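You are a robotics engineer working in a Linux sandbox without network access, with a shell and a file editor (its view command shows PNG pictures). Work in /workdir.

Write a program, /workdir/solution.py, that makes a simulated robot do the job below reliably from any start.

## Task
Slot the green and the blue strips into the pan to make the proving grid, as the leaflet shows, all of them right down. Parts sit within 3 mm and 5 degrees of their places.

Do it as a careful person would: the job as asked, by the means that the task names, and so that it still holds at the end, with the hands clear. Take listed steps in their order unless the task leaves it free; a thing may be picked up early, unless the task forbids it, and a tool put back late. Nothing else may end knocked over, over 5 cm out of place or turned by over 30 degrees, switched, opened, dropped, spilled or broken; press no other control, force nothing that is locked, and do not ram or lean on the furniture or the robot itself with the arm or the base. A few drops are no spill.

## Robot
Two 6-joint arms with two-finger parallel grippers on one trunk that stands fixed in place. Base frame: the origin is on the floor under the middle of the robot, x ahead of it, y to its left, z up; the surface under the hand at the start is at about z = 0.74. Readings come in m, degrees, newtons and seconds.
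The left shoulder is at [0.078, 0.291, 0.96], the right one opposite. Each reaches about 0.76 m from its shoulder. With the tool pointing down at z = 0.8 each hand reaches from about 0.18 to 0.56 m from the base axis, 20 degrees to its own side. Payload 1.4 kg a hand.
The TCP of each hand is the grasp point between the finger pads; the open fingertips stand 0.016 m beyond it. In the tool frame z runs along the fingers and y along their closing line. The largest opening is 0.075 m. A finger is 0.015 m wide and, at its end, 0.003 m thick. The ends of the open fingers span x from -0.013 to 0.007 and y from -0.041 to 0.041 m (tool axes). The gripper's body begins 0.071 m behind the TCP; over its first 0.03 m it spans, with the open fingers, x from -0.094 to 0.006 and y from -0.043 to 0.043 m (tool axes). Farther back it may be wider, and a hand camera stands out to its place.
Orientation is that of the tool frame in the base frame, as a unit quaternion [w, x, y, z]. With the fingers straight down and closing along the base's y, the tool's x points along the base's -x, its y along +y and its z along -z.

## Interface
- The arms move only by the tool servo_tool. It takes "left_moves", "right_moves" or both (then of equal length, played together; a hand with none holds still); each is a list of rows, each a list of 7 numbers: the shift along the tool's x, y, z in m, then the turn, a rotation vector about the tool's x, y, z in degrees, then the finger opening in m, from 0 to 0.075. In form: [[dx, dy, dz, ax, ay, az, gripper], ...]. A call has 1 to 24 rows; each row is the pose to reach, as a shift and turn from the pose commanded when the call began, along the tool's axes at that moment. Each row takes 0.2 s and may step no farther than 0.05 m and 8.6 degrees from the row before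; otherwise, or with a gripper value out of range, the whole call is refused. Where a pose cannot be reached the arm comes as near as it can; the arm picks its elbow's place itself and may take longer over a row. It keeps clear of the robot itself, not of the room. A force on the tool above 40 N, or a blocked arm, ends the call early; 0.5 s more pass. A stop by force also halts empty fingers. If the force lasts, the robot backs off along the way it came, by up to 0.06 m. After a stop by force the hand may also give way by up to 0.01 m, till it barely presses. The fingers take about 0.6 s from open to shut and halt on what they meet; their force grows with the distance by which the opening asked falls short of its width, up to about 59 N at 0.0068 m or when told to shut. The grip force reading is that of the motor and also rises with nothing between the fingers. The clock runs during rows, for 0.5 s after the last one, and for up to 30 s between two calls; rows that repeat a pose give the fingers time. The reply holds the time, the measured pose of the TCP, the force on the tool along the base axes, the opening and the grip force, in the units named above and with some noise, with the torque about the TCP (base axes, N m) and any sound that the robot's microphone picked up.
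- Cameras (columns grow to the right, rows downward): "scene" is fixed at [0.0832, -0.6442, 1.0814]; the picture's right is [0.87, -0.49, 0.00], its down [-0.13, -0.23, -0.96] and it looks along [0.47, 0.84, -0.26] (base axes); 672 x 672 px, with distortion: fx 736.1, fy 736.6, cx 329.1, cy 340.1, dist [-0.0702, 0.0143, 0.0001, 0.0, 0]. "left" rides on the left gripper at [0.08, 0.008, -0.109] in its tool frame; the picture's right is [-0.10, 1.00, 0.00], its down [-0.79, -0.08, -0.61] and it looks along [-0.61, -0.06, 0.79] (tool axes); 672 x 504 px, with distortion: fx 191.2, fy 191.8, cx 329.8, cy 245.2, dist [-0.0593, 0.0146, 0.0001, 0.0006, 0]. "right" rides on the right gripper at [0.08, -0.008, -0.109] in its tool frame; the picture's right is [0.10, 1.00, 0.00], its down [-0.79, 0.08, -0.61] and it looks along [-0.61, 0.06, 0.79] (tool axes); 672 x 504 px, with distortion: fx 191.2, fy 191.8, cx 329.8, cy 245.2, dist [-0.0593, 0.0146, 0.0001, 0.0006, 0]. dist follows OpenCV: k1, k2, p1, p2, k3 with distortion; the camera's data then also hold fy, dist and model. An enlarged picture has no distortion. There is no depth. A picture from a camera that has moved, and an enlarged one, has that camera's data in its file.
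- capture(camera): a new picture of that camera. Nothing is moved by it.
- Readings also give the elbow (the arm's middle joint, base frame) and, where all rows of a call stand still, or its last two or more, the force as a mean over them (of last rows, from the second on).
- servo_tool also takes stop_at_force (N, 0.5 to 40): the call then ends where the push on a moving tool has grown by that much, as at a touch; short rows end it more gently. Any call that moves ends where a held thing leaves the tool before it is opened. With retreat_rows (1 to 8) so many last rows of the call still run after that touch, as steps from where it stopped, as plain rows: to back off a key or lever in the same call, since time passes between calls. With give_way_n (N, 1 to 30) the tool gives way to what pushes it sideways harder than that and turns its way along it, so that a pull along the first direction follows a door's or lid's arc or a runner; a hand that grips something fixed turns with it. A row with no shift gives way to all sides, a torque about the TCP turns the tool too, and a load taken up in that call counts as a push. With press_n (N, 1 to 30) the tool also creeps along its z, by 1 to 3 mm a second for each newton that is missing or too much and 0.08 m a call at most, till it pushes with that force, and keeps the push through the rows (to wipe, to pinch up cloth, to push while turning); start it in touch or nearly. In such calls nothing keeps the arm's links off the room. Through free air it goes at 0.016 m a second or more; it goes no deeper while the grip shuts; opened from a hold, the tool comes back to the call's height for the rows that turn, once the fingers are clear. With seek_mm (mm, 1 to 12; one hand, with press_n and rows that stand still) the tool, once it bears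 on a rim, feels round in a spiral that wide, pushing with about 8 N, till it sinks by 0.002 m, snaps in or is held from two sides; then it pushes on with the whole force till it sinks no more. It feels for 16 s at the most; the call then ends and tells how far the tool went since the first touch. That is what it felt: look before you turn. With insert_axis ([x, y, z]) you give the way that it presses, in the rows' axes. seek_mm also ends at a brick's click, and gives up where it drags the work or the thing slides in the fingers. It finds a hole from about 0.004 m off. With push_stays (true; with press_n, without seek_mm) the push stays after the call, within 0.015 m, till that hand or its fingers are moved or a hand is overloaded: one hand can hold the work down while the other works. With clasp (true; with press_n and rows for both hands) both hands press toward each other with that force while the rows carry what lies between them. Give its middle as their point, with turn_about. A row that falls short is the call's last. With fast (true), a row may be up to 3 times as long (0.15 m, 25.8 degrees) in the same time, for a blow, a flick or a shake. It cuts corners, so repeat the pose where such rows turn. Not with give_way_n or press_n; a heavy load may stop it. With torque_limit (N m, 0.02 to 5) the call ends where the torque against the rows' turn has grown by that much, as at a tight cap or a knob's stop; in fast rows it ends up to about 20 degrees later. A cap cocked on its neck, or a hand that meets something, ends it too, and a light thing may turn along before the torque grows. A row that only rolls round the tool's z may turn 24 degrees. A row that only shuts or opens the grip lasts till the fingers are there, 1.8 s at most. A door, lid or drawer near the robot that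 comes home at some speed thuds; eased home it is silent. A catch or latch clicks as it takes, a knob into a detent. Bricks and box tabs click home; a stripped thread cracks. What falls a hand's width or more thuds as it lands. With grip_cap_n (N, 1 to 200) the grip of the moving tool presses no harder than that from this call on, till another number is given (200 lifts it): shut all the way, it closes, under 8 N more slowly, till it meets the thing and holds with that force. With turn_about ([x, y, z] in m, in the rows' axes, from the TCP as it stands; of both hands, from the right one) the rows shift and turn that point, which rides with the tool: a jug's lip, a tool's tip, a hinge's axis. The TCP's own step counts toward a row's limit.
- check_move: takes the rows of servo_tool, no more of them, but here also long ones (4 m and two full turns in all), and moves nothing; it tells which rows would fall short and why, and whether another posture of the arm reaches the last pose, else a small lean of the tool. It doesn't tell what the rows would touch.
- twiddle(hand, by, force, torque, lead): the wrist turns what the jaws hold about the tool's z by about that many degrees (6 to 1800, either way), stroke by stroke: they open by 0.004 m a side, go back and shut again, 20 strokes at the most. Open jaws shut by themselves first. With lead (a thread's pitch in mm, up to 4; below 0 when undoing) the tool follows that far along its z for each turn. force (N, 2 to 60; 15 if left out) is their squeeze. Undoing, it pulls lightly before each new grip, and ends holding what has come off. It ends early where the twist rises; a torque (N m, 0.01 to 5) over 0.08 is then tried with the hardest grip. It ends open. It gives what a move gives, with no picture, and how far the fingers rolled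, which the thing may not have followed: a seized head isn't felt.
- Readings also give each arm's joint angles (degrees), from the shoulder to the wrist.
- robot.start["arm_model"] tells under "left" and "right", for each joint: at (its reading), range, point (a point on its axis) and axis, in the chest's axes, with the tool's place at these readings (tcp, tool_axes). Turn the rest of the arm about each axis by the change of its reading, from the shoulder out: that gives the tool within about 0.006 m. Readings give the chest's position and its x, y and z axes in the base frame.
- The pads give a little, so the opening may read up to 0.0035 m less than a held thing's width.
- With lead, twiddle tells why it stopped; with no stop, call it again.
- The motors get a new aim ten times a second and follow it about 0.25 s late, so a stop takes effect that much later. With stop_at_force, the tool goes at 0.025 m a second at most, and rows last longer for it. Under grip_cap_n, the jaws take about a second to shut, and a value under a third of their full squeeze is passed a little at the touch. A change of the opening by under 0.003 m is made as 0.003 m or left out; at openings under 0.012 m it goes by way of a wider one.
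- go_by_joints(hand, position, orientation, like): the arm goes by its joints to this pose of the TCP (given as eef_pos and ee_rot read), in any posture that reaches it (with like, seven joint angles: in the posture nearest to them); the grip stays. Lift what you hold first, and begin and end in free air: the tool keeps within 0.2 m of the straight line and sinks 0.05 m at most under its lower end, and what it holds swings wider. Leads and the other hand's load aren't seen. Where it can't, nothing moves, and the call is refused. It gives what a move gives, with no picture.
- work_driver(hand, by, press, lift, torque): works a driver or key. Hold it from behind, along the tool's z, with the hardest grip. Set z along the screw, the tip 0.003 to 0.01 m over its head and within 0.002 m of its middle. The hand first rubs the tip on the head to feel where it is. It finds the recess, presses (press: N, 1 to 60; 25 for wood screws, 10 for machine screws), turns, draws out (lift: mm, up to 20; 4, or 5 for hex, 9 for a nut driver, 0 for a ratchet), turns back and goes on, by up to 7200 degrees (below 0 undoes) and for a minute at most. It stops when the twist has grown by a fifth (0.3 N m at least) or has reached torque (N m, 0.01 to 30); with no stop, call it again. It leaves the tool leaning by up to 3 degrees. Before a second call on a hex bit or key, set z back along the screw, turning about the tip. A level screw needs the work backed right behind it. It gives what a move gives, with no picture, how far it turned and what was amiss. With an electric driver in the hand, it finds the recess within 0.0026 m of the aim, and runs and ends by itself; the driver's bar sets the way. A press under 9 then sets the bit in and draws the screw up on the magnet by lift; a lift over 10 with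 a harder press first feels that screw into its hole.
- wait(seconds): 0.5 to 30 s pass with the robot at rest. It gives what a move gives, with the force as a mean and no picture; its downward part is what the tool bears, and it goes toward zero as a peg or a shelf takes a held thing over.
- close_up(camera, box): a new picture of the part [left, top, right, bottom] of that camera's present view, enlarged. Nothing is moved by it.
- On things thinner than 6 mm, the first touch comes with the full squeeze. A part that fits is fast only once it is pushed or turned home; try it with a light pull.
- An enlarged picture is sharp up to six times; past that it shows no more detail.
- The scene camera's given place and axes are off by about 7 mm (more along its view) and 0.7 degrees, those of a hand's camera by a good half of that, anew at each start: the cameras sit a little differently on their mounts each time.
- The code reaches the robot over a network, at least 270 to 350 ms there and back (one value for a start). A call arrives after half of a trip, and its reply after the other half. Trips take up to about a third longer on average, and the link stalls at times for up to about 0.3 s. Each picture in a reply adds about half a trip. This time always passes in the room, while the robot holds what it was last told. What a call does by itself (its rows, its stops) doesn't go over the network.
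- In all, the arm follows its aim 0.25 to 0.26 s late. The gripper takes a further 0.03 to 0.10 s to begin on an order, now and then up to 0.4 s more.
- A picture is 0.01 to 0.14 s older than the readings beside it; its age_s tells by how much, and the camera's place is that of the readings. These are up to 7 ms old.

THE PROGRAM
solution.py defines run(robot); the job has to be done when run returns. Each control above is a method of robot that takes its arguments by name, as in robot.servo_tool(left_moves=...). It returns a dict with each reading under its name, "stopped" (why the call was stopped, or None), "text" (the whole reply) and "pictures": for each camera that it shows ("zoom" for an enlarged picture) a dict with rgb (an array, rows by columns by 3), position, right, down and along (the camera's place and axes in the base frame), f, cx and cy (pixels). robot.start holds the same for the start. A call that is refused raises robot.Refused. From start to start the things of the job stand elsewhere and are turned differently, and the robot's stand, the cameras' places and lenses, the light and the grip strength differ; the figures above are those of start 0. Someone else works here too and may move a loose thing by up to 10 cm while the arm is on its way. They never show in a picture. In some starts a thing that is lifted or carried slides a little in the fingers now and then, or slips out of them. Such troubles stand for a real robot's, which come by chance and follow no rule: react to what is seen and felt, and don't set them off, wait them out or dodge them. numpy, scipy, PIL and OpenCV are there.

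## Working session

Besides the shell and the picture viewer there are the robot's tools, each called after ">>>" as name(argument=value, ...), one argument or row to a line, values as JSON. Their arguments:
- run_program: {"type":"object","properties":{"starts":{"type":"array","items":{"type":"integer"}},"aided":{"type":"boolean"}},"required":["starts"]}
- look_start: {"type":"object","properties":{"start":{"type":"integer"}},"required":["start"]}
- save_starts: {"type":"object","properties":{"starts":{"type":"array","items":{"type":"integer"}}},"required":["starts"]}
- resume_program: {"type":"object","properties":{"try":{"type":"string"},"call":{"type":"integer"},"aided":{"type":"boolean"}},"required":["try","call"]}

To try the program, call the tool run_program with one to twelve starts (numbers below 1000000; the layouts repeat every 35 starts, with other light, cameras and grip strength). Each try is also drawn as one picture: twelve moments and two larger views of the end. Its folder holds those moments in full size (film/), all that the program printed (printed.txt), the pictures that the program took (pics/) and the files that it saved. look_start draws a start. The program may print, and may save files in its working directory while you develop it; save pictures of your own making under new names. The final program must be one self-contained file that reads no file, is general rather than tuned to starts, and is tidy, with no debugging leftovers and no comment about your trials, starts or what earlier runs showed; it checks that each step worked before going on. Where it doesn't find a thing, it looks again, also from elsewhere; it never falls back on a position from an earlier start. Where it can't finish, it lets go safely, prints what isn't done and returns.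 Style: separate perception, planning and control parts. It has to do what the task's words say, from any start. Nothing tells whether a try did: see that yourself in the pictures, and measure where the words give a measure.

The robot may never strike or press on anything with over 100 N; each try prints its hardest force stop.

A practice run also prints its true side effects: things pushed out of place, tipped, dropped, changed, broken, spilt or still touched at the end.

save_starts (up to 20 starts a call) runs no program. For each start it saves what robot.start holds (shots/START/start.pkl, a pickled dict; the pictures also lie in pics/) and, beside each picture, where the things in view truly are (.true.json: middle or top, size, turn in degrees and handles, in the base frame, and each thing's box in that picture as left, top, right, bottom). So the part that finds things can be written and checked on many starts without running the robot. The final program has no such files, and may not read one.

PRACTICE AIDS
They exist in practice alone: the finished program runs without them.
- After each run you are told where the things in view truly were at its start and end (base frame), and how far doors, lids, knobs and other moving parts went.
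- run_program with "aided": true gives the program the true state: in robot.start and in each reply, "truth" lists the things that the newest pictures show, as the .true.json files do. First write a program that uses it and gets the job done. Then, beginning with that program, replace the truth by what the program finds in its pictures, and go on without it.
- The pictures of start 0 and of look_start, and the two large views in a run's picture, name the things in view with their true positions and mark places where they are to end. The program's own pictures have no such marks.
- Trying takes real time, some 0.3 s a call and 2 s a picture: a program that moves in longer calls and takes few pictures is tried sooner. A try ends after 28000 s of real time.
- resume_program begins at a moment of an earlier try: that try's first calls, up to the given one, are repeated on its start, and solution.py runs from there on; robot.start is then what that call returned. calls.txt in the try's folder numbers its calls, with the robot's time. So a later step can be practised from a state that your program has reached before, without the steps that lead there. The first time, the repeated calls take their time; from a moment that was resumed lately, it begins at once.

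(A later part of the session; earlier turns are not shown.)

```bash
cd /workdir && cat src/30_detect.py src/35_scene.py src/40_kin.py
```

```text
# ======================================================================================
# Perception: finding things without a guess
# ======================================================================================

WORK_AREA = np.array([[0.14, -0.42], [0.78, 0.48]])
FARTHEST_REACH = 0.64


def plan_picture(view, height, cell):
    """The work area at a height as seen from above: colours, and which cells the view shows."""
    x, y = np.meshgrid(*(np.arange(low, high, cell) for low, high in WORK_AREA.T))
    pixels = view.project(np.dstack([x, y, np.full_like(x, height)]))
    return view.colours(pixels), view.shows(pixels)


def pan_guesses(view, cell=3 * MM):
    """Poses at which a pan-sized grey patch is surrounded by wood, the best first."""
    rgb, shown = plan_picture(view, TABLE_Z + PAN_RIM, cell)
    if shown.mean() < 0.05:
        return []
    greyness = np.clip((np.percentile(warmth(rgb)[shown], 65) - warmth(rgb)) / 0.15 - 1.2, -1, 1)
    evidence = (greyness * shown * (1 - any_tint(rgb))).astype(np.float32)
    around = np.dstack(np.meshgrid(*[np.arange(-60, 61) * cell] * 2))
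    ranked = []
    for yaw in np.arange(0, 180, 3) * DEG:
        beyond = (np.abs(around @ turn(z=yaw)[:2, :2]) - PAN_HALF).max(2)
        kernel = np.select([beyond < -0.02, beyond < 0, beyond < 0.02], [0.3, 1, -1])
        _, score, _, place = cv2.minMaxLoc(cv2.filter2D(evidence, -1, kernel, borderType=cv2.BORDER_CONSTANT))
        ranked.append((score, shift(*(WORK_AREA[0] + np.array(place) * cell), TABLE_Z) @ turn(z=yaw)))
    guesses = []
    for _, pose in sorted(ranked, key=lambda entry: -entry[0]):
        if all(abs(np.sin(heading(pose) - heading(other))) > 0.12 for other in guesses):
            guesses.append(pose)
    return guesses[:3] + [guesses[0] @ turn(z=np.pi / 2)]


def strip_guesses(view, colour, cell=1 * MM):
    """Upright poses at which a streak of the colour is as long as a strip."""
    middle = TABLE_Z + 0.6 * STRIP_HEIGHT
    rgb, shown = plan_picture(view, middle, cell)
    mask = cv2.morphologyEx(((tint(rgb, colour) > 0.5) & shown).astype(np.uint8), cv2.MORPH_CLOSE, np.ones((3, 3)))
    guesses = []
    for contour in cv2.findContours(mask, cv2.RETR_EXTERNAL, cv2.CHAIN_APPROX_SIMPLE)[0]:
        centre, sides, angle = cv2.minAreaRect(contour)
        if abs(max(sides) * cell / (2 * HALF_LENGTH[colour]) - 1.05) < 0.2 and min(sides) * cell < 0.05:
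            yaw = (angle + 90 * (sides[0] < sides[1])) * DEG
            guesses.append(shift(*(WORK_AREA[0] + np.array(centre) * cell), middle - STRIP_HEIGHT / 2) @ turn(z=yaw))
    return guesses


def fallen_strip_guesses(views, colour, known, seed):
    """Poses, leaning any way, at which a strip covers the patches of its colour that the known ones leave over."""
    evidence = []
    for view in views:
        explained = cv2.dilate(view.outline(strip.corners() for strip in known), np.ones((3, 3)))
        coloured = tint(view.rgb, colour)
        layers = np.dstack([coloured * (explained == 0), 1 - (coloured + any_tint(view.rgb)) / 2])
        evidence.append((layers * (view.hidden == 0)[..., None]).astype(np.float32))
    face = np.array([(x * HALF_LENGTH[colour], 0, z * STRIP_HEIGHT)
                     for x in np.linspace(-0.95, 0.95, 10) for z in (-0.42, 0, 0.42)])

    def cover(states, strictness):
        axes = Rotation.from_euler("ZYX", states[:, 3:]).as_matrix()
        points, total = face @ axes.transpose(0, 2, 1) + states[:, None, :3], 0
        for view, layers in zip(views, evidence):
            seen = cv2.remap(layers, view.project(points).astype(np.float32), None, cv2.INTER_LINEAR)
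            breadth = 0.2 + np.abs((unit(view.pose[:3, 3] - states[:, :3]) * axes[:, :, 1]).sum(1))
            total = total + breadth * (seen.mean(1) @ (1, -strictness))
        return total

    random = np.random.default_rng(seed)
    low = np.r_[WORK_AREA[0], TABLE_Z, -np.pi, -0.5, -np.pi]
    high = np.r_[FARTHEST_REACH, WORK_AREA[1, 1], TABLE_Z + 0.06, np.pi, 0.5, np.pi]
    states = random.uniform(low, high, (30000, 6)) * (1, 1, 1, 1, 0.3, 1)
    for progress in np.linspace(0, 1, 30):
        best = states[np.argsort(-cover(states, min(0.3 + progress, 1)))[:50]]
        noise = random.normal(size=(1000, 6)) * spread([15, 15, 10], [10, 5, 40]) * 0.05 ** progress
        states = np.clip(np.vstack([best, np.repeat(best, 20, axis=0) + noise]), low, high)
    middle = frame(Rotation.from_euler("ZYX", best[0, 3:]).as_matrix(), best[0, :3])
    return [middle @ turn(x=(roll + flip) * DEG) @ shift(z=-STRIP_HEIGHT / 2)
            for roll in (0, -20, 20) for flip in (0, 180)]


def levelled(strip):
    """A strip's pose, made quite level if it nearly lies flat."""
    if np.ptp(strip.corners()[:, 2]) > 12 * MM:
        return strip.pose
    middle, normal = shift(*strip.corners().mean(0)), strip.pose[:3, 1] * np.sign(strip.pose[2, 1])
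    return middle @ turn(*np.cross(normal, (0, 0, 1))) @ inverse(middle) @ strip.pose


def may_be_there(strip, views):
    """Whether the views show a strip's colours all along where its top edge should be."""
    top = apply(strip.pose, [(x * HALF_LENGTH[strip.kind], 0, STRIP_HEIGHT - MM) for x in np.linspace(-0.9, 0.9, 20)])
    seen = []
    for view in views:
        pixels = view.project(top)
        seen.extend(any_tint(view.colours(pixels[None]))[0, view.shows(pixels)] > 0.4)
    return sum(seen) > 0.75 * len(seen)


def camera_mount(views, nominal, opening):
    """The camera's pose on the tool, from where the fingertips show in views with varied backgrounds."""
    view, brightest = views[0], np.max([v.rgb.max(2) for v in views], axis=0)
    tips = np.array([(FINGERTIP + [0, opening / 2, 0]) * [1, side, 1] for side in (-1, 1)])

    def pixels(points):
        return view.to_pixels(apply(inverse(nominal), points))

    dark = brightest < 0.65 * np.percentile(brightest, 3) + 0.35 * np.median(brightest)
    dark = cv2.morphologyEx(dark.astype(np.uint8), cv2.MORPH_OPEN, np.ones((3, 3)))
    count, labels, stats, _ = cv2.connectedComponentsWithStats(dark)
    if count < 3:
        return None
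    fingers = sorted(1 + np.argsort(stats[1:, cv2.CC_STAT_AREA])[-2:], key=lambda k: stats[k, cv2.CC_STAT_LEFT])
    seen = []
    for label, tip in zip(fingers, tips):
        blob = np.argwhere(labels == label)[:, ::-1]
        reach = blob @ unit(pixels(tip) - pixels(tip - [0, 0, 0.016]))
        seen.append(blob[reach > reach.max() - 1.5].mean(0))
    result = least_squares(lambda error: (pixels(tips + error * MM) - seen).ravel(), np.zeros(3))
    if np.abs(result.fun).max() > 0.012 * view.focal[0] or np.abs(result.x).max() > 14:
        return None
    return shift(*-result.x * MM) @ nominal


# ======================================================================================
# Perception: keeping track of the pan, the strips and the hands
# ======================================================================================

ANYWHERE_ON_TABLE = spread([300, 300, 1e-3], [1e-3, 1e-3, 300])
RAW_CAMERA = spread(12, 3)
# Ever wider searches: the spread of the pose, and the number of trials.
CAMERA_DOUBTS = [(spread(3, 0.6), 8), (spread(7.5, 1.5), 14)]
STRIP_DOUBTS = [(spread([1.5, 0.7, 1.5], [0.7, 1, 0.5]), 3), (spread([4, 1.5, 4], [1.5, 3, 1]), 8),
                (spread([12, 1.5, 7], [1.5, 8, 1]), 24)]
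# How far a strip may be off, in mm along, across and up.
RIGHT_DOWN = (3, 2.8, 2.2)
PARTLY_DOWN = (6, 4, 21)
IN_RACK = (10, 10, 6)


class Strip(Body):
    """A strip: in a slot, in a hand (holder, and its pose in the tool), or loose."""

    def __init__(self, colour, pose):
        super().__init__(colour, pose)
        self.slot = self.holder = self.in_tool = None
        self.way_up_known = True
        self.setbacks = 0

    def is_at(self, pose, tolerance_mm):
        """Whether both ends of the top edge are within a tolerance (along, across, up) of where a pose has them."""
        ends = [(side * HALF_LENGTH[self.kind], 0, STRIP_HEIGHT) for side in (-1, 1)]
        seen = apply(inverse(pose) @ self.pose, ends)
        return any(np.all(np.abs(seen[::order] - ends) / MM < tolerance_mm) for order in (1, -1))


class Sighting(NamedTuple):
    """The pan as a hand saw it: the arm's readings, and the camera's pose in the pan's frame."""
    arm: object
    angles: np.ndarray
    read_pose: np.ndarray
    camera: np.ndarray


class Scene:
    """What is known of the pan and the strips, kept up to date from the hands' cameras."""

    def __init__(self, robot, arms):
        self.robot, self.arms = robot, arms
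        self.lenses = {arm: View(robot.start["pictures"][arm.hand]) for arm in arms}
        self.pan, self.strips, self.racks = None, [], []
        self.calibrated = False

    def bodies(self):
        return [self.pan] + self.strips

    def of_colour(self, colour):
        return [strip for strip in self.strips if colour in (None, strip.kind)]

    def seated(self, colour=None):
        return [strip for strip in self.of_colour(colour) if strip.slot is not None]

    def loose(self, colour=None):
        return [strip for strip in self.of_colour(colour) if strip.slot is None and strip.holder is None]

    def held(self):
        return next((strip for strip in self.strips if strip.holder), None)

    def missing(self, colour):
        return len(SLOTS[colour]) - len(self.of_colour(colour))

    def empty_slots(self, colour):
        return sorted(set(range(len(SLOTS[colour]))) - {strip.slot for strip in self.of_colour(colour)})

    def slot_of(self, strip, tolerance_mm=RIGHT_DOWN):
        return next((slot for slot in range(len(SLOTS[strip.kind]))
                     if strip.is_at(seat(self.pan.pose, strip.kind, slot), tolerance_mm)), None)

    def in_rack(self, strip):
        return any(strip.is_at(rack.pose, IN_RACK) for rack in self.racks)

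    def follow_hand(self):
        """Move the held strip along with its hand."""
        strip = self.held()
        if strip:
            strip.pose = strip.holder.pose() @ strip.in_tool

    def picture(self, arm, focus=None):
        """A new view from a hand, enlarged on the focus points if there are any."""
        lens = self.lenses[arm]
        lens.pose = arm.pose() @ arm.mount
        if focus is None:
            view = View(self.robot.capture(camera=arm.hand)["pictures"][arm.hand])
        else:
            pixels = np.clip(lens.project(focus), 14, lens.size - 14)
            box = np.r_[pixels.min(0) - 14, pixels.max(0) + 14].astype(int).tolist()
            view = View(self.robot.close_up(camera=arm.hand, box=box)["pictures"]["zoom"])
        view.pose = lens.pose
        for other in self.arms:
            view.hidden |= view.outline(gripper_hulls(other.pose(), other.opening(), (1 if other is arm else 4) * MM))
        return view

    def find_pan(self, view):
        """The pose at which a view shows the pan, or None. The view's pose is fitted along with it."""
        sigma = CAMERA_DOUBTS[0][0] if self.calibrated else RAW_CAMERA
        guesses = pan_guesses(view) + ([self.pan.pose] if self.pan else [])
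        if not guesses:
            return None
        pan = Body("pan", guesses[0])
        trials = [({}, {view: (view.pose, sigma), pan: (guess @ shift(x * MM, y * MM), ANYWHERE_ON_TABLE)},
                   0.08 * view.focal[0]) for x, y in [(0, 0), (8, 8), (-8, -8), (8, -8), (-8, 8)] for guess in guesses]
        fit = best_fit([view], [pan], [pan], trials, 1)
        if not fit.confirms(pan) or fit.samples < 300:
            return None
        reverse = self.pan is not None and pan.pose[:3, 0] @ self.pan.pose[:3, 0] < 0
        return pan.pose @ turn(z=np.pi * reverse)

    def sight_pan(self, arm, *others):
        """Find out how a hand stands to the pan; returns the placed view, which takes in other parts too."""
        view = self.picture(arm, np.vstack([body.corners() for body in (self.pan, *others)]))
        trials = scattered(view, CAMERA_DOUBTS, [view], self.pan)
        fit = best_fit([view], [self.pan] + self.seated(), self.bodies(), trials)
        apparent = apply(arm.modelled_pose() @ arm.mount @ inverse(view.pose), self.pan.corners())
        if not fit.confirms(self.pan) or np.abs(apparent - self.pan.corners())[:, :2].max() > 0.018:
            raise Trouble("the pan is not where it was")
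        arm.seen_at(view.pose @ inverse(arm.mount))
        return view

    def sight_strip(self, arm, strip):
        """Find out how a hand stands to the strip that it is about to take, with the parts around it as landmarks."""
        def is_near(body):
            return np.linalg.norm((body.pose - strip.pose)[:3, 3]) < (0.25 if body is self.pan else 0.12)

        near = [strip] if strip.holder else list(filter(is_near, self.bodies()))
        view = self.picture(arm, np.vstack([body.corners() for body in near]))
        view.pose, known = arm.modelled_pose() @ arm.mount, strip.pose
        best_fit([view], near, self.bodies(), scattered(view, CAMERA_DOUBTS, [view], strip), 0.8)
        if not (self.measure(strip, [view], STRIP_DOUBTS[:1]) and strip.is_at(known, 4)):
            raise Trouble(f"a {strip.kind} strip is not where it was")
        strip.pose = known
        arm.seen_at(view.pose @ inverse(arm.mount))

    def measure(self, strip, views, doubts):
        """Fit a strip to placed views, searching ever wider; true if it was found."""
        before, trials = strip.pose, scattered(strip, doubts, views, strip)
        if not best_fit(views, [strip], self.bodies(), trials, 0.82).confirms(strip):
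            strip.pose = before
            return False
        if strip.holder and not strip.way_up_known:
            trials = [({}, {strip: (strip.pose @ way, spread(1, 0.5))}, 5) for way in (np.eye(4), TURNED_OVER)]
            best_fit(views, [strip], self.bodies(), trials, np.inf)
            strip.way_up_known = True
        if strip.holder:
            strip.in_tool = inverse(strip.holder.pose()) @ strip.pose
        return True

    def reconcile(self, sightings):
        """Place the pan and the views (the sightings' keys) so that they agree; returns the views that do."""
        views = list(sightings)
        while True:
            odd = calibrate([sightings[view] for view in views], self.pan, 0.15 if self.calibrated else 1)
            if odd is None:
                break
            if odd == len(views) - 1 or len(views) < 6 or not self.calibrated:
                raise Trouble("the views of the pan do not agree")
            del views[odd]
        self.calibrated = True
        for view in views:
            view.pose = self.pan.pose @ sightings[view].camera
        return views

    def take_stock(self, views):
        """Find the strips in placed views: in the slots, where they stood in the racks, and elsewhere."""
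        seen_home = {(strip.kind, strip.slot) for strip in self.seated()}
        self.strips = [strip for strip in self.strips if strip.holder or self.in_rack(strip)]
        for colour in SLOTS:
            for slot in range(len(SLOTS[colour])):
                strip = Strip(colour, seat(self.pan.pose, colour, slot))
                strip.slot = slot if (colour, slot) in seen_home else None
                if may_be_there(strip, views):
                    self.strips.append(strip)
        self.follow_hand()
        for strip in self.loose():
            if not self.measure(strip, views, STRIP_DOUBTS[:2]):
                self.strips.remove(strip)
        for colour in SLOTS:
            if self.missing(colour) > 1:
                self.find_racked(colour, views)
            for seed in range(self.missing(colour) + 2):
                if self.missing(colour) > 0:
                    self.find_fallen(colour, views, seed)
        for strip in self.loose():
            strip.slot = self.slot_of(strip)
        if not self.racks:
            self.racks = [Body(f"{strip.kind} rack", strip.pose) for strip in self.loose() if strip.pose[2, 2] > 0.95]

    def find_racked(self, colour, views):
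        """Add the strips that stand side by side and are not known yet."""
        def is_new(pose):
            return all(np.any(np.abs(offset(strip.pose, pose)[:2]) > (0.12, 0.018)) for strip in self.strips)

        sigma = spread([20, 4, 2], [1, 0.5, 3])
        for view in views:
            fresh = [Strip(colour, pose) for pose in strip_guesses(view, colour) if is_new(pose)]
            for strip in fresh:
                trials = [({strip: strip.pose @ shift(x * MM)}, {strip: (strip.pose, sigma)}, 0.03 * view.focal[0])
                          for x in (0, -12, 12, -30, 30, -42, 42)]
                if best_fit(views, [strip], self.bodies() + fresh, trials, 1).confirms(strip) and is_new(strip.pose):
                    self.strips.append(strip)

    def find_fallen(self, colour, views, seed):
        """Add a strip that lies anyhow, if one is found."""
        guesses = fallen_strip_guesses(views, colour, self.of_colour(colour), seed)
        strip = Strip(colour, guesses[0])
        trials = [({strip: guess @ shift(x * MM)}, {strip: (guess, spread([20, 8, 8], [15, 4, 4]))},
                   0.04 * views[0].focal[0]) for x in (0, -10, 10) for guess in guesses]
        if best_fit(views, [strip], self.bodies() + [strip], trials, np.inf).confirms(strip):
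            strip.pose, strip.way_up_known = levelled(strip), False
            self.strips.append(strip)


def calibrate(sightings, pan, doubt):
    """Fit the pan's place and the arms' errors, these within a share (doubt) of their usual size.

    If the sightings do not agree, nothing is changed and the index of the worst one is returned.
    """
    arms = list(dict.fromkeys(sighting.arm for sighting in sightings))
    usual = np.array([0.7, 2, 2, 2, 1.5, 1.5, 0.4, 0.4, 0.4]) * DEG
    scale = np.r_[np.tile(doubt * usual, len(arms)), 0.3, 0.3, 1]

    def unpack(values):
        values = values * scale
        errors = {arm: arm.joint_error + values[9 * k:9 * k + 6] for k, arm in enumerate(arms)}
        mounts = {arm: turn(*values[9 * k + 6:9 * k + 9]) @ arm.mount for k, arm in enumerate(arms)}
        return errors, mounts, pan.pose @ shift(*values[-3:-1]) @ turn(z=values[-1])

    def misfit(values):
        errors, mounts, pan_pose = unpack(values)
        return np.concatenate([values] + [
            offset(arm.correction(angles, errors[arm]) @ read @ mounts[arm], pan_pose @ camera) / spread(1.5, 0.3)
            for arm, angles, read, camera in sightings])

    result = least_squares(misfit, np.zeros(len(scale)))
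    misses = np.abs(result.fun[len(scale):]).reshape(-1, 6).max(1)
    if misses.max() > 5:
        return misses.argmax()
    errors, mounts, pan.pose = unpack(result.x)
    for arm in arms:
        arm.joint_error, arm.mount = errors[arm], mounts[arm]
    return None


# ======================================================================================
# Planning: arm kinematics
# ======================================================================================

JOINTS = [0, 1, 3, 4, 5, 6]


class Kinematics:
    """An arm's nominal chain, in the base frame and in radians."""

    def __init__(self, start, hand):
        model = start["arm_model"][hand]
        chest = frame(orthonormal(np.transpose(start["chest axes"])), start["chest position"])
        self.rest = np.array(model["at"])[JOINTS] * DEG
        self.limits = np.array(model["range"])[JOINTS].T * DEG
        self.pivots = apply(chest, np.array(model["point"])[JOINTS])
        self.axes = unit(np.array(model["axis"])[JOINTS]) @ chest[:3, :3].T
        self.tool = chest @ frame(orthonormal(np.transpose(model["tool_axes"])), model["tcp"])

    def chain(self, angles):
        """The tool's pose and the joints' pivots and axes."""
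        link, pivots, axes = np.eye(4), [], []
        for pivot, axis, angle in zip(self.pivots, self.axes, angles - self.rest):
            pivots.append(apply(link, pivot))
            axes.append(link[:3, :3] @ axis)
            spin = rotation(axis * angle)
            link = link @ frame(spin, pivot - spin @ pivot)
        return link @ self.tool, np.array(pivots), np.array(axes)

    def pose(self, angles):
        return self.chain(angles)[0]

    def solve(self, goal, angles=None):
        """Joint angles for a tool pose with the elbow up, or None. The joints' limits are not applied."""
        if angles is None:
            ahead = [p[:2] - self.pivots[0, :2] for p in (self.pivots[3], goal[:3, 3])]
            swing = np.diff([np.arctan2(y, x) for x, y in ahead])[0] * np.sign(self.axes[0, 2])
            angles = np.r_[self.rest[0] + swing, np.array([30, 85, 60, 90, 0]) * DEG]
        for _ in range(30):
            pose, pivots, axes = self.chain(angles)
            error = np.r_[goal[:3, 3] - pose[:3, 3], 0.2 * rotation_vector(goal[:3, :3] @ pose[:3, :3].T)]
            if np.abs(error).max() < 1e-5:
                return angles
            jacobian = np.vstack([np.cross(axes, pose[:3, 3] - pivots).T, 0.2 * axes.T])
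            step = jacobian.T @ np.linalg.solve(jacobian @ jacobian.T + 2e-5 * np.eye(6), error)
            angles = angles + step * min(1, 0.5 / np.abs(step).max())
        return None

    def slack(self, angles):
        """How far the angles keep from the joints' limits and from a stretched elbow."""
        if angles is None:
            return -np.pi
        shoulder, elbow, wrist = self.chain(angles)[1][1:4]
        bend = np.arccos(np.clip(unit(elbow - shoulder) @ unit(wrist - elbow), -1, 1))
        return min((angles - self.limits[0]).min(), (self.limits[1] - angles).min(), (bend - 15 * DEG) / 2)
```

```bash
cd /workdir && cat src/45_plan.py src/50_arm.py
```

```text
# ======================================================================================
# Planning: grasps, moving the pan within reach, and a post for the watching hand
# ======================================================================================

GRIP_DEPTH = 6 * MM  # of the TCP under a strip's top edge
GRIP_CELL = {"green": 0.0, "blue": -21 * MM}  # the middle of the grid's cell in which a strip is held
EDGE_PLACES = {"green": (-55, -76, 76, -102, 102), "blue": (-32, -54, -82, 82)}  # mm along a strip, clear of notches
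FINGER_ROOM = 8 * MM  # on either side of a strip when the fingers are open
TILTS = np.array([10, 15, 20, 25, 30]) * DEG
ENTRY = {"green": PAN_RIM - SLOT_FLOOR, "blue": STRIP_HEIGHT}  # the height over its seat at which a strip engages
CARRY_HEIGHT = 70 * MM
LEAST_SLACK = 8 * DEG
EASY_SLACK = 15 * DEG
NEAREST_PAN = 0.34
FREE_SIDEWAYS = {"left": 0.38, "right": 0.3}
# x, y toward the hand's own side, height over the table, inward yaw and tilt in degrees.
LOOKOUTS = [(0.45, 0.2, 0.27, 5, 15), (0.42, 0.05, 0.24, 30, 12), (0.43, 0.1, 0.2, 80, 10),
            (0.5, 0.27, 0.2, 0, 15), (0.35, 0.12, 0.28, 10, 10), (0.33, 0.05, 0.22, 45, 5),
            (0.47, 0.12, 0.2, 40, 20)]


def hand_pose(x, y, z, yaw=0.0, tilt=0.0):
    """Fingers down and closing across the direction yaw; with tilt they point out along that direction."""
    return shift(x, y, z) @ turn(z=yaw) @ turn(y=np.pi - tilt)


def lookout(arm, index, pan):
    """A pose from which a hand's camera overlooks the work; it is nearer the robot if the pan is."""
    x, y, z, yaw, tilt = LOOKOUTS[index % len(LOOKOUTS)]
    x = max(x + min(pan.pose[0, 3] - 0.46, 0), 0.31) if pan else x
    return hand_pose(x, y * arm.side, TABLE_Z + z, -yaw * DEG * arm.side, tilt * DEG)


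def grasp(colour, tilt):
    """The tool in the frame of a strip, placed so that the fingers will stand in the middle of a cell."""
    return hand_pose(GRIP_CELL[colour] + (15 * np.sin(tilt) - 8) * MM, 0, STRIP_HEIGHT - GRIP_DEPTH, tilt=tilt)


def edge_grasp(x, side, tilt, depth):
    """A grasp across a strip's width, from the side of one face, with the fingertips a depth beyond the other."""
    return (shift(x * MM, 0, STRIP_HEIGHT / 2) @ turn(x=side * np.pi / 2)
            @ hand_pose(0, 0, -STRIP_HALF - depth * MM, tilt=tilt * DEG) @ shift(-2 * MM, 0, -FINGERTIP[2]))


def rescue_grasps(colour):
    """Grasps for a strip that lies flat or stands upside down."""
    flat = itertools.product(EDGE_PLACES[colour], (-1, 1), (0, 15, 30), (0, 4, 8))
    return [edge_grasp(*choice) for choice in flat] + [TURNED_OVER @ grasp(colour, tilt) for tilt in TILTS]


def grip_width(hold):
    return np.abs(hold[1:3, 1]) @ (2 * STRIP_HALF, STRIP_HEIGHT)


def by_edges(hold):
    return grip_width(hold) > STRIP_HEIGHT / 2


def from_the_top(hold):
    return hold[2, 2] < -0.6


def backed_off(hold, distance):
    """A grasp drawn back at a right angle to the strip's length."""
    return shift(*-distance * unit(hold[:3, 2] * (0, 1, 1))) @ hold


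def facing(pose, arm):
    """A symmetric part's pose with its x pointing away from the arm's shoulder."""
    away = pose[:2, 3] - arm.kinematics.pivots[0, :2]
    return pose if pose[:2, 0] @ away > 0 else pose @ turn(z=np.pi)


def righted(pose):
    """A strip's pose without a slight lean, which the closing fingers will take out."""
    if pose[2, 2] < -0.5:
        return righted(pose @ TURNED_OVER) @ TURNED_OVER
    lean = np.arctan2(pose[2, 1], pose[2, 2])
    grip_line = shift(z=STRIP_HEIGHT - 2 * GRIP_DEPTH)
    return pose @ grip_line @ turn(x=-lean) @ inverse(grip_line) if abs(lean) < 15 * DEG else pose


def end_errors(colour, error):
    """How far a strip's two ends are off, along, across and up, for its pose relative to where it should be."""
    ends = np.array([[-1, 0, 0], [1, 0, 0]]) * HALF_LENGTH[colour]
    return apply(error, ends) - ends


class Stage(NamedTuple):
    """A point on a strip's way in, low end first. Lengths are in mm from its seat, forces in N."""
    low_end: float
    high_end: float
    short: float = 0.0
    lean: float = 0.0
    press: float = 0.0

    def pose(self, colour, end):
        slope = (self.high_end - self.low_end) * MM / (2 * HALF_LENGTH[colour])
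        return shift(-end * self.short * MM, 0, (self.low_end + self.high_end) / 2 * MM) @ turn(y=end * slope)


def way_in(colour):
    """Where a strip is lined up, and its steps from there: stages, and the heights that its ends must be under.

    The low end goes into its slot a little short and is slid up to the wall; only then does the other end fit.
    """
    top, short = ENTRY[colour] / MM, {"green": 2, "blue": 3.5}[colour]
    into_notches = [([Stage(24, 34, short, press=1.2)], (32, 42))] * (colour == "blue")
    return Stage(top + 3, top + 13, short), into_notches + [
        ([Stage(16, 26, short, press=1.2)], (19, 34)),
        ([Stage(14, 25, -0.5, 1.2, 1), Stage(14, 16, -0.5, 1.2, 1.2)], (19, 19))]


def best_grasp(arm, colour, places):
    """The grasp with which the arm handles a strip best at and above all places, and its slack."""
    best = None
    for tilt in TILTS:
        hold = grasp(colour, tilt)
        slack = arm.slack(*(shift(z=z) @ place @ hold for place in places for z in (0, CARRY_HEIGHT)))
        if best is None or slack > best[1]:
            best = hold, slack
        if slack > EASY_SLACK:
            break
    return best


def hindrance(tool, opening, bodies):
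    """How much is in the way of a gripper: a count of the bodies' edge samples, and of millimetres of table."""
    x, y, z = np.vstack([apply(inverse(tool) @ body.pose, body.shape.points) for body in bodies]).T
    back, front, thickness = (np.interp(-z, -FINGER_SECTIONS[:, 0], column) for column in FINGER_SECTIONS.T[1:])
    beside = np.max([back - x, x - front, np.abs(y) - opening / 2 - thickness], axis=0)
    sunk = TABLE_Z - np.vstack(gripper_hulls(tool, opening, 0))[:, 2].min()
    return np.sum((beside < 2 * MM) & (z < FINGERTIP[2] - 2.5 * MM)) + 4 * max(sunk / MM - 3, 0)


def grasp_cost(arm, place, hold, obstacles, failures):
    """How awkward a grasp is; failures are the tool poses of grasps that came to nothing."""
    tool = place @ hold
    lean = np.arccos(np.clip(-tool[2, 2], -1, 1))
    slack = arm.slack(tool, place @ backed_off(hold, CARRY_HEIGHT)) if lean < 65 * DEG else -np.pi
    if slack < -5 * DEG:
        return np.inf
    repeats = sum(np.all(np.abs(offset(failure, tool)) < spread(12, 20)) for failure in failures)
    return (np.log1p(hindrance(tool, grip_width(hold) + 2 * FINGER_ROOM, obstacles)) + lean + 1.5 * repeats
            + 4 * max(EASY_SLACK - slack, 0) + 4 * abs(hold[0, 3]) + 30 * abs(hold[1, 3]))


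def plan_pick(strips, seats, obstacles, failures):
    """The easiest way to take one of the strips, the earlier the better: arm, strip, the strip's pose, grasp.

    seats maps the arms that may be used to where each would put the strip; the first should end up with it.
    A strip that is taken by its edges ends up in the other hand.
    """
    best = np.inf, None
    for rank, strip in enumerate(strips):
        if best[0] < 1.5 * rank:
            break
        others = [body for body in obstacles if body is not strip]
        strain = [0.3 * k + 4 * np.clip(LEAST_SLACK - best_grasp(arm, strip.kind, [seats[arm]])[1], 0, 0.5)
                  for k, arm in enumerate(seats)]
        for (k, arm), flip in itertools.product(enumerate(seats), (0, np.pi)):
            place = righted(strip.pose) @ turn(z=flip)
            for hold in [best_grasp(arm, strip.kind, [place, seats[arm]])[0]] + rescue_grasps(strip.kind):
                cost = grasp_cost(arm, place, hold, others, failures) + 1.5 * rank + strain[k - by_edges(hold)]
                if cost < best[0]:
                    best = cost, (arm, strip, place, hold)
    return best[1]


def pan_slack(pan_pose, workers):
    """The least slack with which the arms serve the outer slots of their colours."""
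    return min(best_grasp(arm, colour, [facing(seat(pan_pose, colour, slot), arm)])[1]
               for colour, arm in workers.items() for slot in (0, -1))


def pan_clearance(pan_pose, bodies):
    """The gap, seen from above, between the pan and other parts."""
    gaps = [(np.abs(apply(inverse(pan_pose) @ body.pose, body.shape.points)[:, :2]) - PAN_HALF).max(1).min()
            for body in bodies]
    return min(gaps, default=1.0)


def pan_merit(pan_pose, workers):
    """How good a place is for the pan: within easy reach, else at least nearer to that."""
    astray = np.hypot(pan_pose[0, 3] - NEAREST_PAN, pan_pose[1, 3])
    return np.clip(pan_slack(pan_pose, workers), 0, EASY_SLACK) - 0.2 * astray


def plan_haul(pan_pose, arms, workers, obstacles):
    """The pull on the inside of a wall that best brings the slots within reach: arm, opening, start, end."""
    options, present = [], pan_merit(pan_pose, workers)
    least_room = min(pan_clearance(pan_pose, obstacles) - 4 * MM, 3 * MM)
    for wall in range(4):
        square = pan_pose @ turn(z=wall * np.pi / 2)
        if square[0, 0] < -0.5:
            continue
        hook = square @ shift(16 * MM - PAN_INNER[wall % 2], 0, PAN_FLOOR + FINGERTIP[2] + 6 * MM)
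        opening = WIDE_OPEN if wall % 2 else 0.036
        for veer in np.array([0, -7, 7, -14, 14]) * DEG:
            way, room = -(square @ turn(z=veer))[:3, 0], 20 * MM
            for length in np.arange(0.02, 0.29, 0.02):
                moved = shift(*way * length) @ pan_pose
                if moved[0, 3] < min(NEAREST_PAN, pan_pose[0, 3] - 0.01):
                    break
                room, gain = min(room, pan_clearance(moved, obstacles)), pan_merit(moved, workers) - present
                cost = 0.15 * length + 0.02 * abs(veer) + 15 * max(least_room - room, 0) - 2 * room
                if gain > 0.1 * length:
                    options.append((gain - cost, hook, way * (length + 10 * MM), opening))
    for _, hook, pull, opening in sorted(options, key=lambda option: -option[0]):
        for tilt, arm in itertools.product(np.array([0, 8, 16, 24]) * DEG, arms):
            start, end = hook @ hand_pose(0, 0, 0, tilt=tilt), shift(*pull) @ hook @ hand_pose(0, 0, 0)
            if arm.slack(shift(z=CARRY_HEIGHT) @ start, start, end) > 4 * DEG:
                return arm, opening, start, end
    return None


def arm_spheres(arm, goal):
    """Centres and radii of spheres that cover an arm from the elbow on."""
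    tool, pivots, _ = arm.kinematics.chain(arm.reach(goal))
    hand = apply(tool, [(0, 0, 0), (-0.02, 0, -0.04), (-0.044, 0, -0.085), (-0.044, 0, -0.16), (0.08, 0, -0.109)])
    return (np.vstack([hand, pivots[4], np.linspace(pivots[2], pivots[3], 5)]),
            np.array([0.02, 0.04, 0.07, 0.05, 0.03] + [0.05] * 6))


def arm_gap(first, second):
    return (np.linalg.norm(first[0][:, None] - second[0], axis=2) - first[1][:, None] - second[1]).min()


def plan_post(watcher, lens, worker, pan, colour, slots):
    """A pose from which the watcher's camera sees the pan and a strip's face while keeping off the worker."""
    seats = [facing(seat(pan.pose, colour, slot), worker) for slot in slots]
    seats = [place for place in seats if best_grasp(worker, colour, [place])[1] > 0] or seats
    seats = seats[0], seats[-1]
    tools = [place @ best_grasp(worker, colour, [place])[0] for place in seats]
    busy = [arm_spheres(worker, shift(z=z) @ tool) for tool in tools for z in (0, CARRY_HEIGHT)]
    busy += [(apply(shift(z=CARRY_HEIGHT) @ place, SHAPES[colour].corners), np.zeros(8)) for place in seats]
    points = SHAPES[colour].points
    ends = [points[side * points[:, 0] > 0.6 * HALF_LENGTH[colour]] for side in (-1, 1)]
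    above, best = shift(z=ENTRY[colour]), (0, None)
    farthest = min(watcher.side * pan.pose[1, 3] + 0.32, FREE_SIDEWAYS[watcher.hand])
    for x, y, yaw, tilt in itertools.product(np.arange(0.26, 0.47, 0.05), farthest - np.arange(0, 0.21, 0.04),
                                             (0, 25, 50), (10, 25)):
        post = hand_pose(x, watcher.side * y, TABLE_Z + 0.14, -watcher.side * yaw * DEG, tilt * DEG)
        if watcher.side * (post - pan.pose)[1, 3] < 0.11 or watcher.slack(post) < 5 * DEG:
            continue
        spheres = arm_spheres(watcher, post)
        if min(arm_gap(spheres, other) for other in busy) < 0.035:
            continue
        lens.pose, scores = post @ watcher.mount, []
        for place, tool in zip(seats, tools):
            lens.hidden = lens.outline(gripper_hulls(post, 0, 4 * MM) + gripper_hulls(above @ tool, 0, 4 * MM))
            shown = [lens.shows(lens.project(apply(pose, part))).mean() for pose, part in
                     [(above @ place, ends[0]), (above @ place, ends[1]), (pan.pose, pan.shape.points)]]
            sight = lens.pose[:3, 3] - place[:3, 3]
            scores.append(np.prod(np.add(shown, 0.1)) * min(abs(unit(sight) @ place[:3, 1]), 0.6)
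                          / np.linalg.norm(sight))
        best = max(best, (min(scores), post), key=lambda entry: entry[0])
    return best[1]


def plan_handover(giver, taker, strip, holds):
    """How the giver best offers its strip for one of the holds: its pose, the strip's pose in its tool, the hold."""
    best = 0, None
    for flip, hold, roll in itertools.product((0, np.pi), holds, np.arange(0, 360, 15) * DEG):
        in_tool = strip.in_tool @ turn(z=flip)
        own = inverse(in_tool)
        if abs(own[0, 3] - hold[0, 3]) < 0.05 or max((turn(x=roll) @ tool)[2, 2] for tool in (own, hold)) > -0.35:
            continue
        for x, y, yaw in itertools.product((0.34, 0.4), (-0.08, 0, 0.08), np.arange(0, 360, 20) * DEG):
            place = shift(x, y, TABLE_Z + 0.135) @ turn(z=yaw) @ turn(x=roll) @ shift(z=-STRIP_HEIGHT / 2)
            slack = giver.slack(place @ own, place @ backed_off(own, 0.04))
            if slack > best[0]:
                slack = min(slack, taker.slack(place @ hold, place @ backed_off(hold, CARRY_HEIGHT)))
                best = max(best, (slack, (place @ own, in_tool, hold)), key=lambda entry: entry[0])
    return best[1]


def plan_set_down(arm, strip, bodies):
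    """The tool's pose at which its strip is on the table, as far as can be from the other parts."""
    hold = inverse(strip.in_tool)
    resting = min([np.eye(4), TURNED_OVER, turn(x=np.pi / 2), turn(x=-np.pi / 2)], key=lambda way: (way @ hold)[2, 2])
    others = np.vstack([apply(body.pose, body.shape.points[::5]) for body in bodies if body is not strip])
    places = [shift(x, y * arm.side, TABLE_Z) @ turn(z=yaw * DEG) @ resting
              for x in (0.3, 0.35) for y in (0.1, 0.2, 0.3) for yaw in (-90, -60, 60, 90)]

    def room(place):
        gaps = apply(place, strip.shape.points[::10])[:, None, :2] - others[:, :2]
        return arm.slack(place @ hold) > 0, np.linalg.norm(gaps, axis=2).min()

    return max(places, key=room) @ hold


# ======================================================================================
# Control
# ======================================================================================

DEAD_BAND = np.array([0.4, 1.1, -1.1, 0.9, 0.6, 0.6]) * DEG  # how far friction lets each joint trail its command
STIFFNESS = np.array([80, 80, 80, 10, 10, 10])  # N m a radian
MOST_ROWS = 24


class Arm:
    """Moves one hand. Goals are true poses: what the cameras tell of the readings' errors is allowed for."""

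    def __init__(self, robot, hand):
        self.robot, self.hand, self.side = robot, hand, 1 if hand == "left" else -1
        self.kinematics = Kinematics(robot.start, hand)
        self.reading = robot.start
        self.command = self.read_pose()
        self.grip = WIDE_OPEN
        self.mount = inverse(self.command) @ View(robot.start["pictures"][hand]).read_pose
        self.mount_known = False
        self.joint_error = np.zeros(6)
        self.fixes = []
        self.settled = False
        self.settles = 0

    def read_pose(self):
        axes = Rotation.from_quat(np.roll(self.reading[f"{self.hand}_ee_rot"], -1)).as_matrix()
        return frame(axes, self.reading[f"{self.hand}_eef_pos"])

    def angles(self):
        return np.array(self.reading[f"{self.hand}_joint angles"])[JOINTS] * DEG

    def opening(self):
        return self.reading[f"{self.hand}_opening"]

    def holds_something(self):
        return self.grip == 0 and self.opening() > 1.5 * MM

    def correction(self, angles, joint_error):
        """How the tool moves, in the base frame, if the joints are off by an error."""
        return self.kinematics.pose(angles + joint_error) @ inverse(self.kinematics.pose(angles))

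    def residue(self, angles, at_rest):
        """What the latest picture from a like posture showed beyond the joint errors."""
        for seen_angles, residue, settled in reversed(self.fixes):
            if np.abs(seen_angles - angles).max() < 30 * DEG and (settled or not at_rest):
                return residue
        return np.eye(4)

    def modelled_pose(self):
        return self.correction(self.angles(), self.joint_error) @ self.read_pose()

    def pose(self):
        """The best estimate of where the tool truly is."""
        return self.modelled_pose() @ self.residue(self.angles(), at_rest=False)

    def seen_at(self, pose):
        """Take in where a picture shows the tool to be."""
        self.fixes.append((self.angles(), inverse(self.modelled_pose()) @ pose, self.settled))

    def angles_for(self, goal):
        """The joint readings at which the tool is truly at a goal, or None."""
        angles = self.kinematics.solve(goal)
        if angles is not None:
            angles = self.kinematics.solve(goal @ inverse(self.residue(angles, at_rest=True)), angles)
        return None if angles is None else angles - self.joint_error

    def slack(self, *goals):
        return min(self.kinematics.slack(self.angles_for(goal)) for goal in goals)

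    def reach(self, goal):
        angles = self.angles_for(goal)
        if angles is None:
            raise Trouble(f"the {self.hand} hand cannot reach {goal[:3, 3].round(3)}")
        return angles

    def command_for(self, goal):
        return self.kinematics.pose(self.reach(goal))

    def bearing(self, goal, force, point):
        """The goal moved on by as much as the soft joints give way when the tool exerts a force at a point."""
        angles = self.angles()
        _, pivots, axes = self.kinematics.chain(angles)
        return self.correction(angles, np.cross(axes, point - pivots) @ force / STIFFNESS) @ goal

    def play(self, commands, openings=()):
        """Send rows, the first ones with openings of their own; a stop by force or a lost load raises Trouble."""
        openings = itertools.chain(openings, itertools.repeat(self.grip))
        for first in range(0, len(commands), MOST_ROWS):
            batch = commands[first:first + MOST_ROWS]
            rows = [np.r_[offset(self.command, pose) / np.repeat([1, DEG], 3), opening].tolist()
                    for pose, opening in zip(batch, openings)]
            self.reading = self.robot.servo_tool(**{f"{self.hand}_moves": rows})
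            self.command, self.settled = batch[-1], False
            if self.reading["stopped"]:
                self.command, self.settles = self.read_pose(), 0
                raise Trouble(f"the {self.hand} hand was stopped: {self.reading['stopped']}")

    @staticmethod
    def line(start, end, step, least=1):
        """Rows from start to end that keep within a step (m) and a like turn."""
        twist = offset(start, end)
        length = max(np.linalg.norm(twist[:3]), 0.25 * np.linalg.norm(twist[3:]))
        count = max(least, int(np.ceil(length / step)))
        return [start @ from_twist(twist * k / count) for k in range(1, count + 1)]

    def jiggled(self, commands, strengths):
        """The rows with each joint rocked across its friction, so that it follows small changes."""
        angles = self.angles()
        back = inverse(self.kinematics.pose(angles))
        return [pose @ back @ self.kinematics.pose(angles + DEAD_BAND * strength * (-1) ** k)
                for k, (pose, strength) in enumerate(zip(commands, strengths))] + [commands[-1]]

    def move(self, *goals, step=0.025):
        """Go through the goals along straight lines."""
        stops = [self.command] + [self.command_for(goal) for goal in goals]
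        self.play([pose for start, end in zip(stops, stops[1:]) for pose in self.line(start, end, step)])

    def swing(self, goal):
        """Go to a goal along a straight line while the wrist's joints turn evenly, however far that is."""
        start, target = self.command, self.command_for(goal)
        angles = np.linspace(self.angles(), self.reach(goal), 5)[1:-1]
        points = np.linspace(start[:3, 3], target[:3, 3], 5)[1:-1]
        stops = [start, *(frame(self.kinematics.pose(a)[:3, :3], p) for a, p in zip(angles, points)), target]
        self.play([pose for start, end in zip(stops, stops[1:]) for pose in self.line(start, end, 0.03)])

    def rise(self, height):
        self.play(self.line(self.command, shift(z=height) @ self.read_pose(), 0.012))

    def settle(self, goal):
        """Come to rest exactly at a goal in free air, by a jiggle that dies away."""
        target = self.command_for(goal)
        if len(self.line(self.command, target, 0.005)) > 1:
            self.move(goal, step=0.015)
        self.play(self.jiggled([target] * 19, np.linspace(1.8, 0.4, 19)))
        self.settles += 1
        self.command = target @ from_twist(offset(target, self.read_pose()) / min(self.settles, 4))
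        self.settled = True

    def ease(self, *goals, strength=1.2, step=1.5 * MM):
        """Move slowly and with a steady jiggle, as one works a part into its seat."""
        stops = [self.command] + [self.command_for(goal) for goal in goals]
        commands = [pose for start, end in zip(stops, stops[1:]) for pose in self.line(start, end, step, 2)]
        strengths = [strength] * len(commands) + [0.8 * strength, 0.5 * strength]
        self.play(self.jiggled(commands + commands[-1:] * 2, strengths))

    def shut_on(self, width):
        """Close the fingers slowly, going on after a jolt at the first touch; true if they hold that width."""
        openings, self.grip = np.arange(self.grip - 4 * MM, width - 2 * MM, -4 * MM), 0.0
        with contextlib.suppress(Trouble):
            self.play([self.command] * len(openings), openings)
        self.play([self.command] * 2)
        return -3.5 * MM < self.opening() - width < 2 * MM and self.holds_something()

    def open(self):
        """Let go, with the fingers opening no wider than they need to."""
        self.grip = min(self.opening() + 2 * FINGER_ROOM, WIDE_OPEN)
        self.play([self.command] * 4)

    def haul(self, start, end):
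        """Follow a line against a load; the command leads by as much as the soft joints give way."""
        lead = np.zeros(6)
        for goal in self.line(start, end, 0.008) + [end] * 5:
            target = self.command_for(goal)
            self.play(self.line(self.command, target @ from_twist(lead), 0.008))
            lead = np.clip(lead + 0.6 * offset(self.read_pose(), target), -spread(80, 20), spread(80, 20))
        self.play(self.line(self.command, self.read_pose(), 0.008))
```

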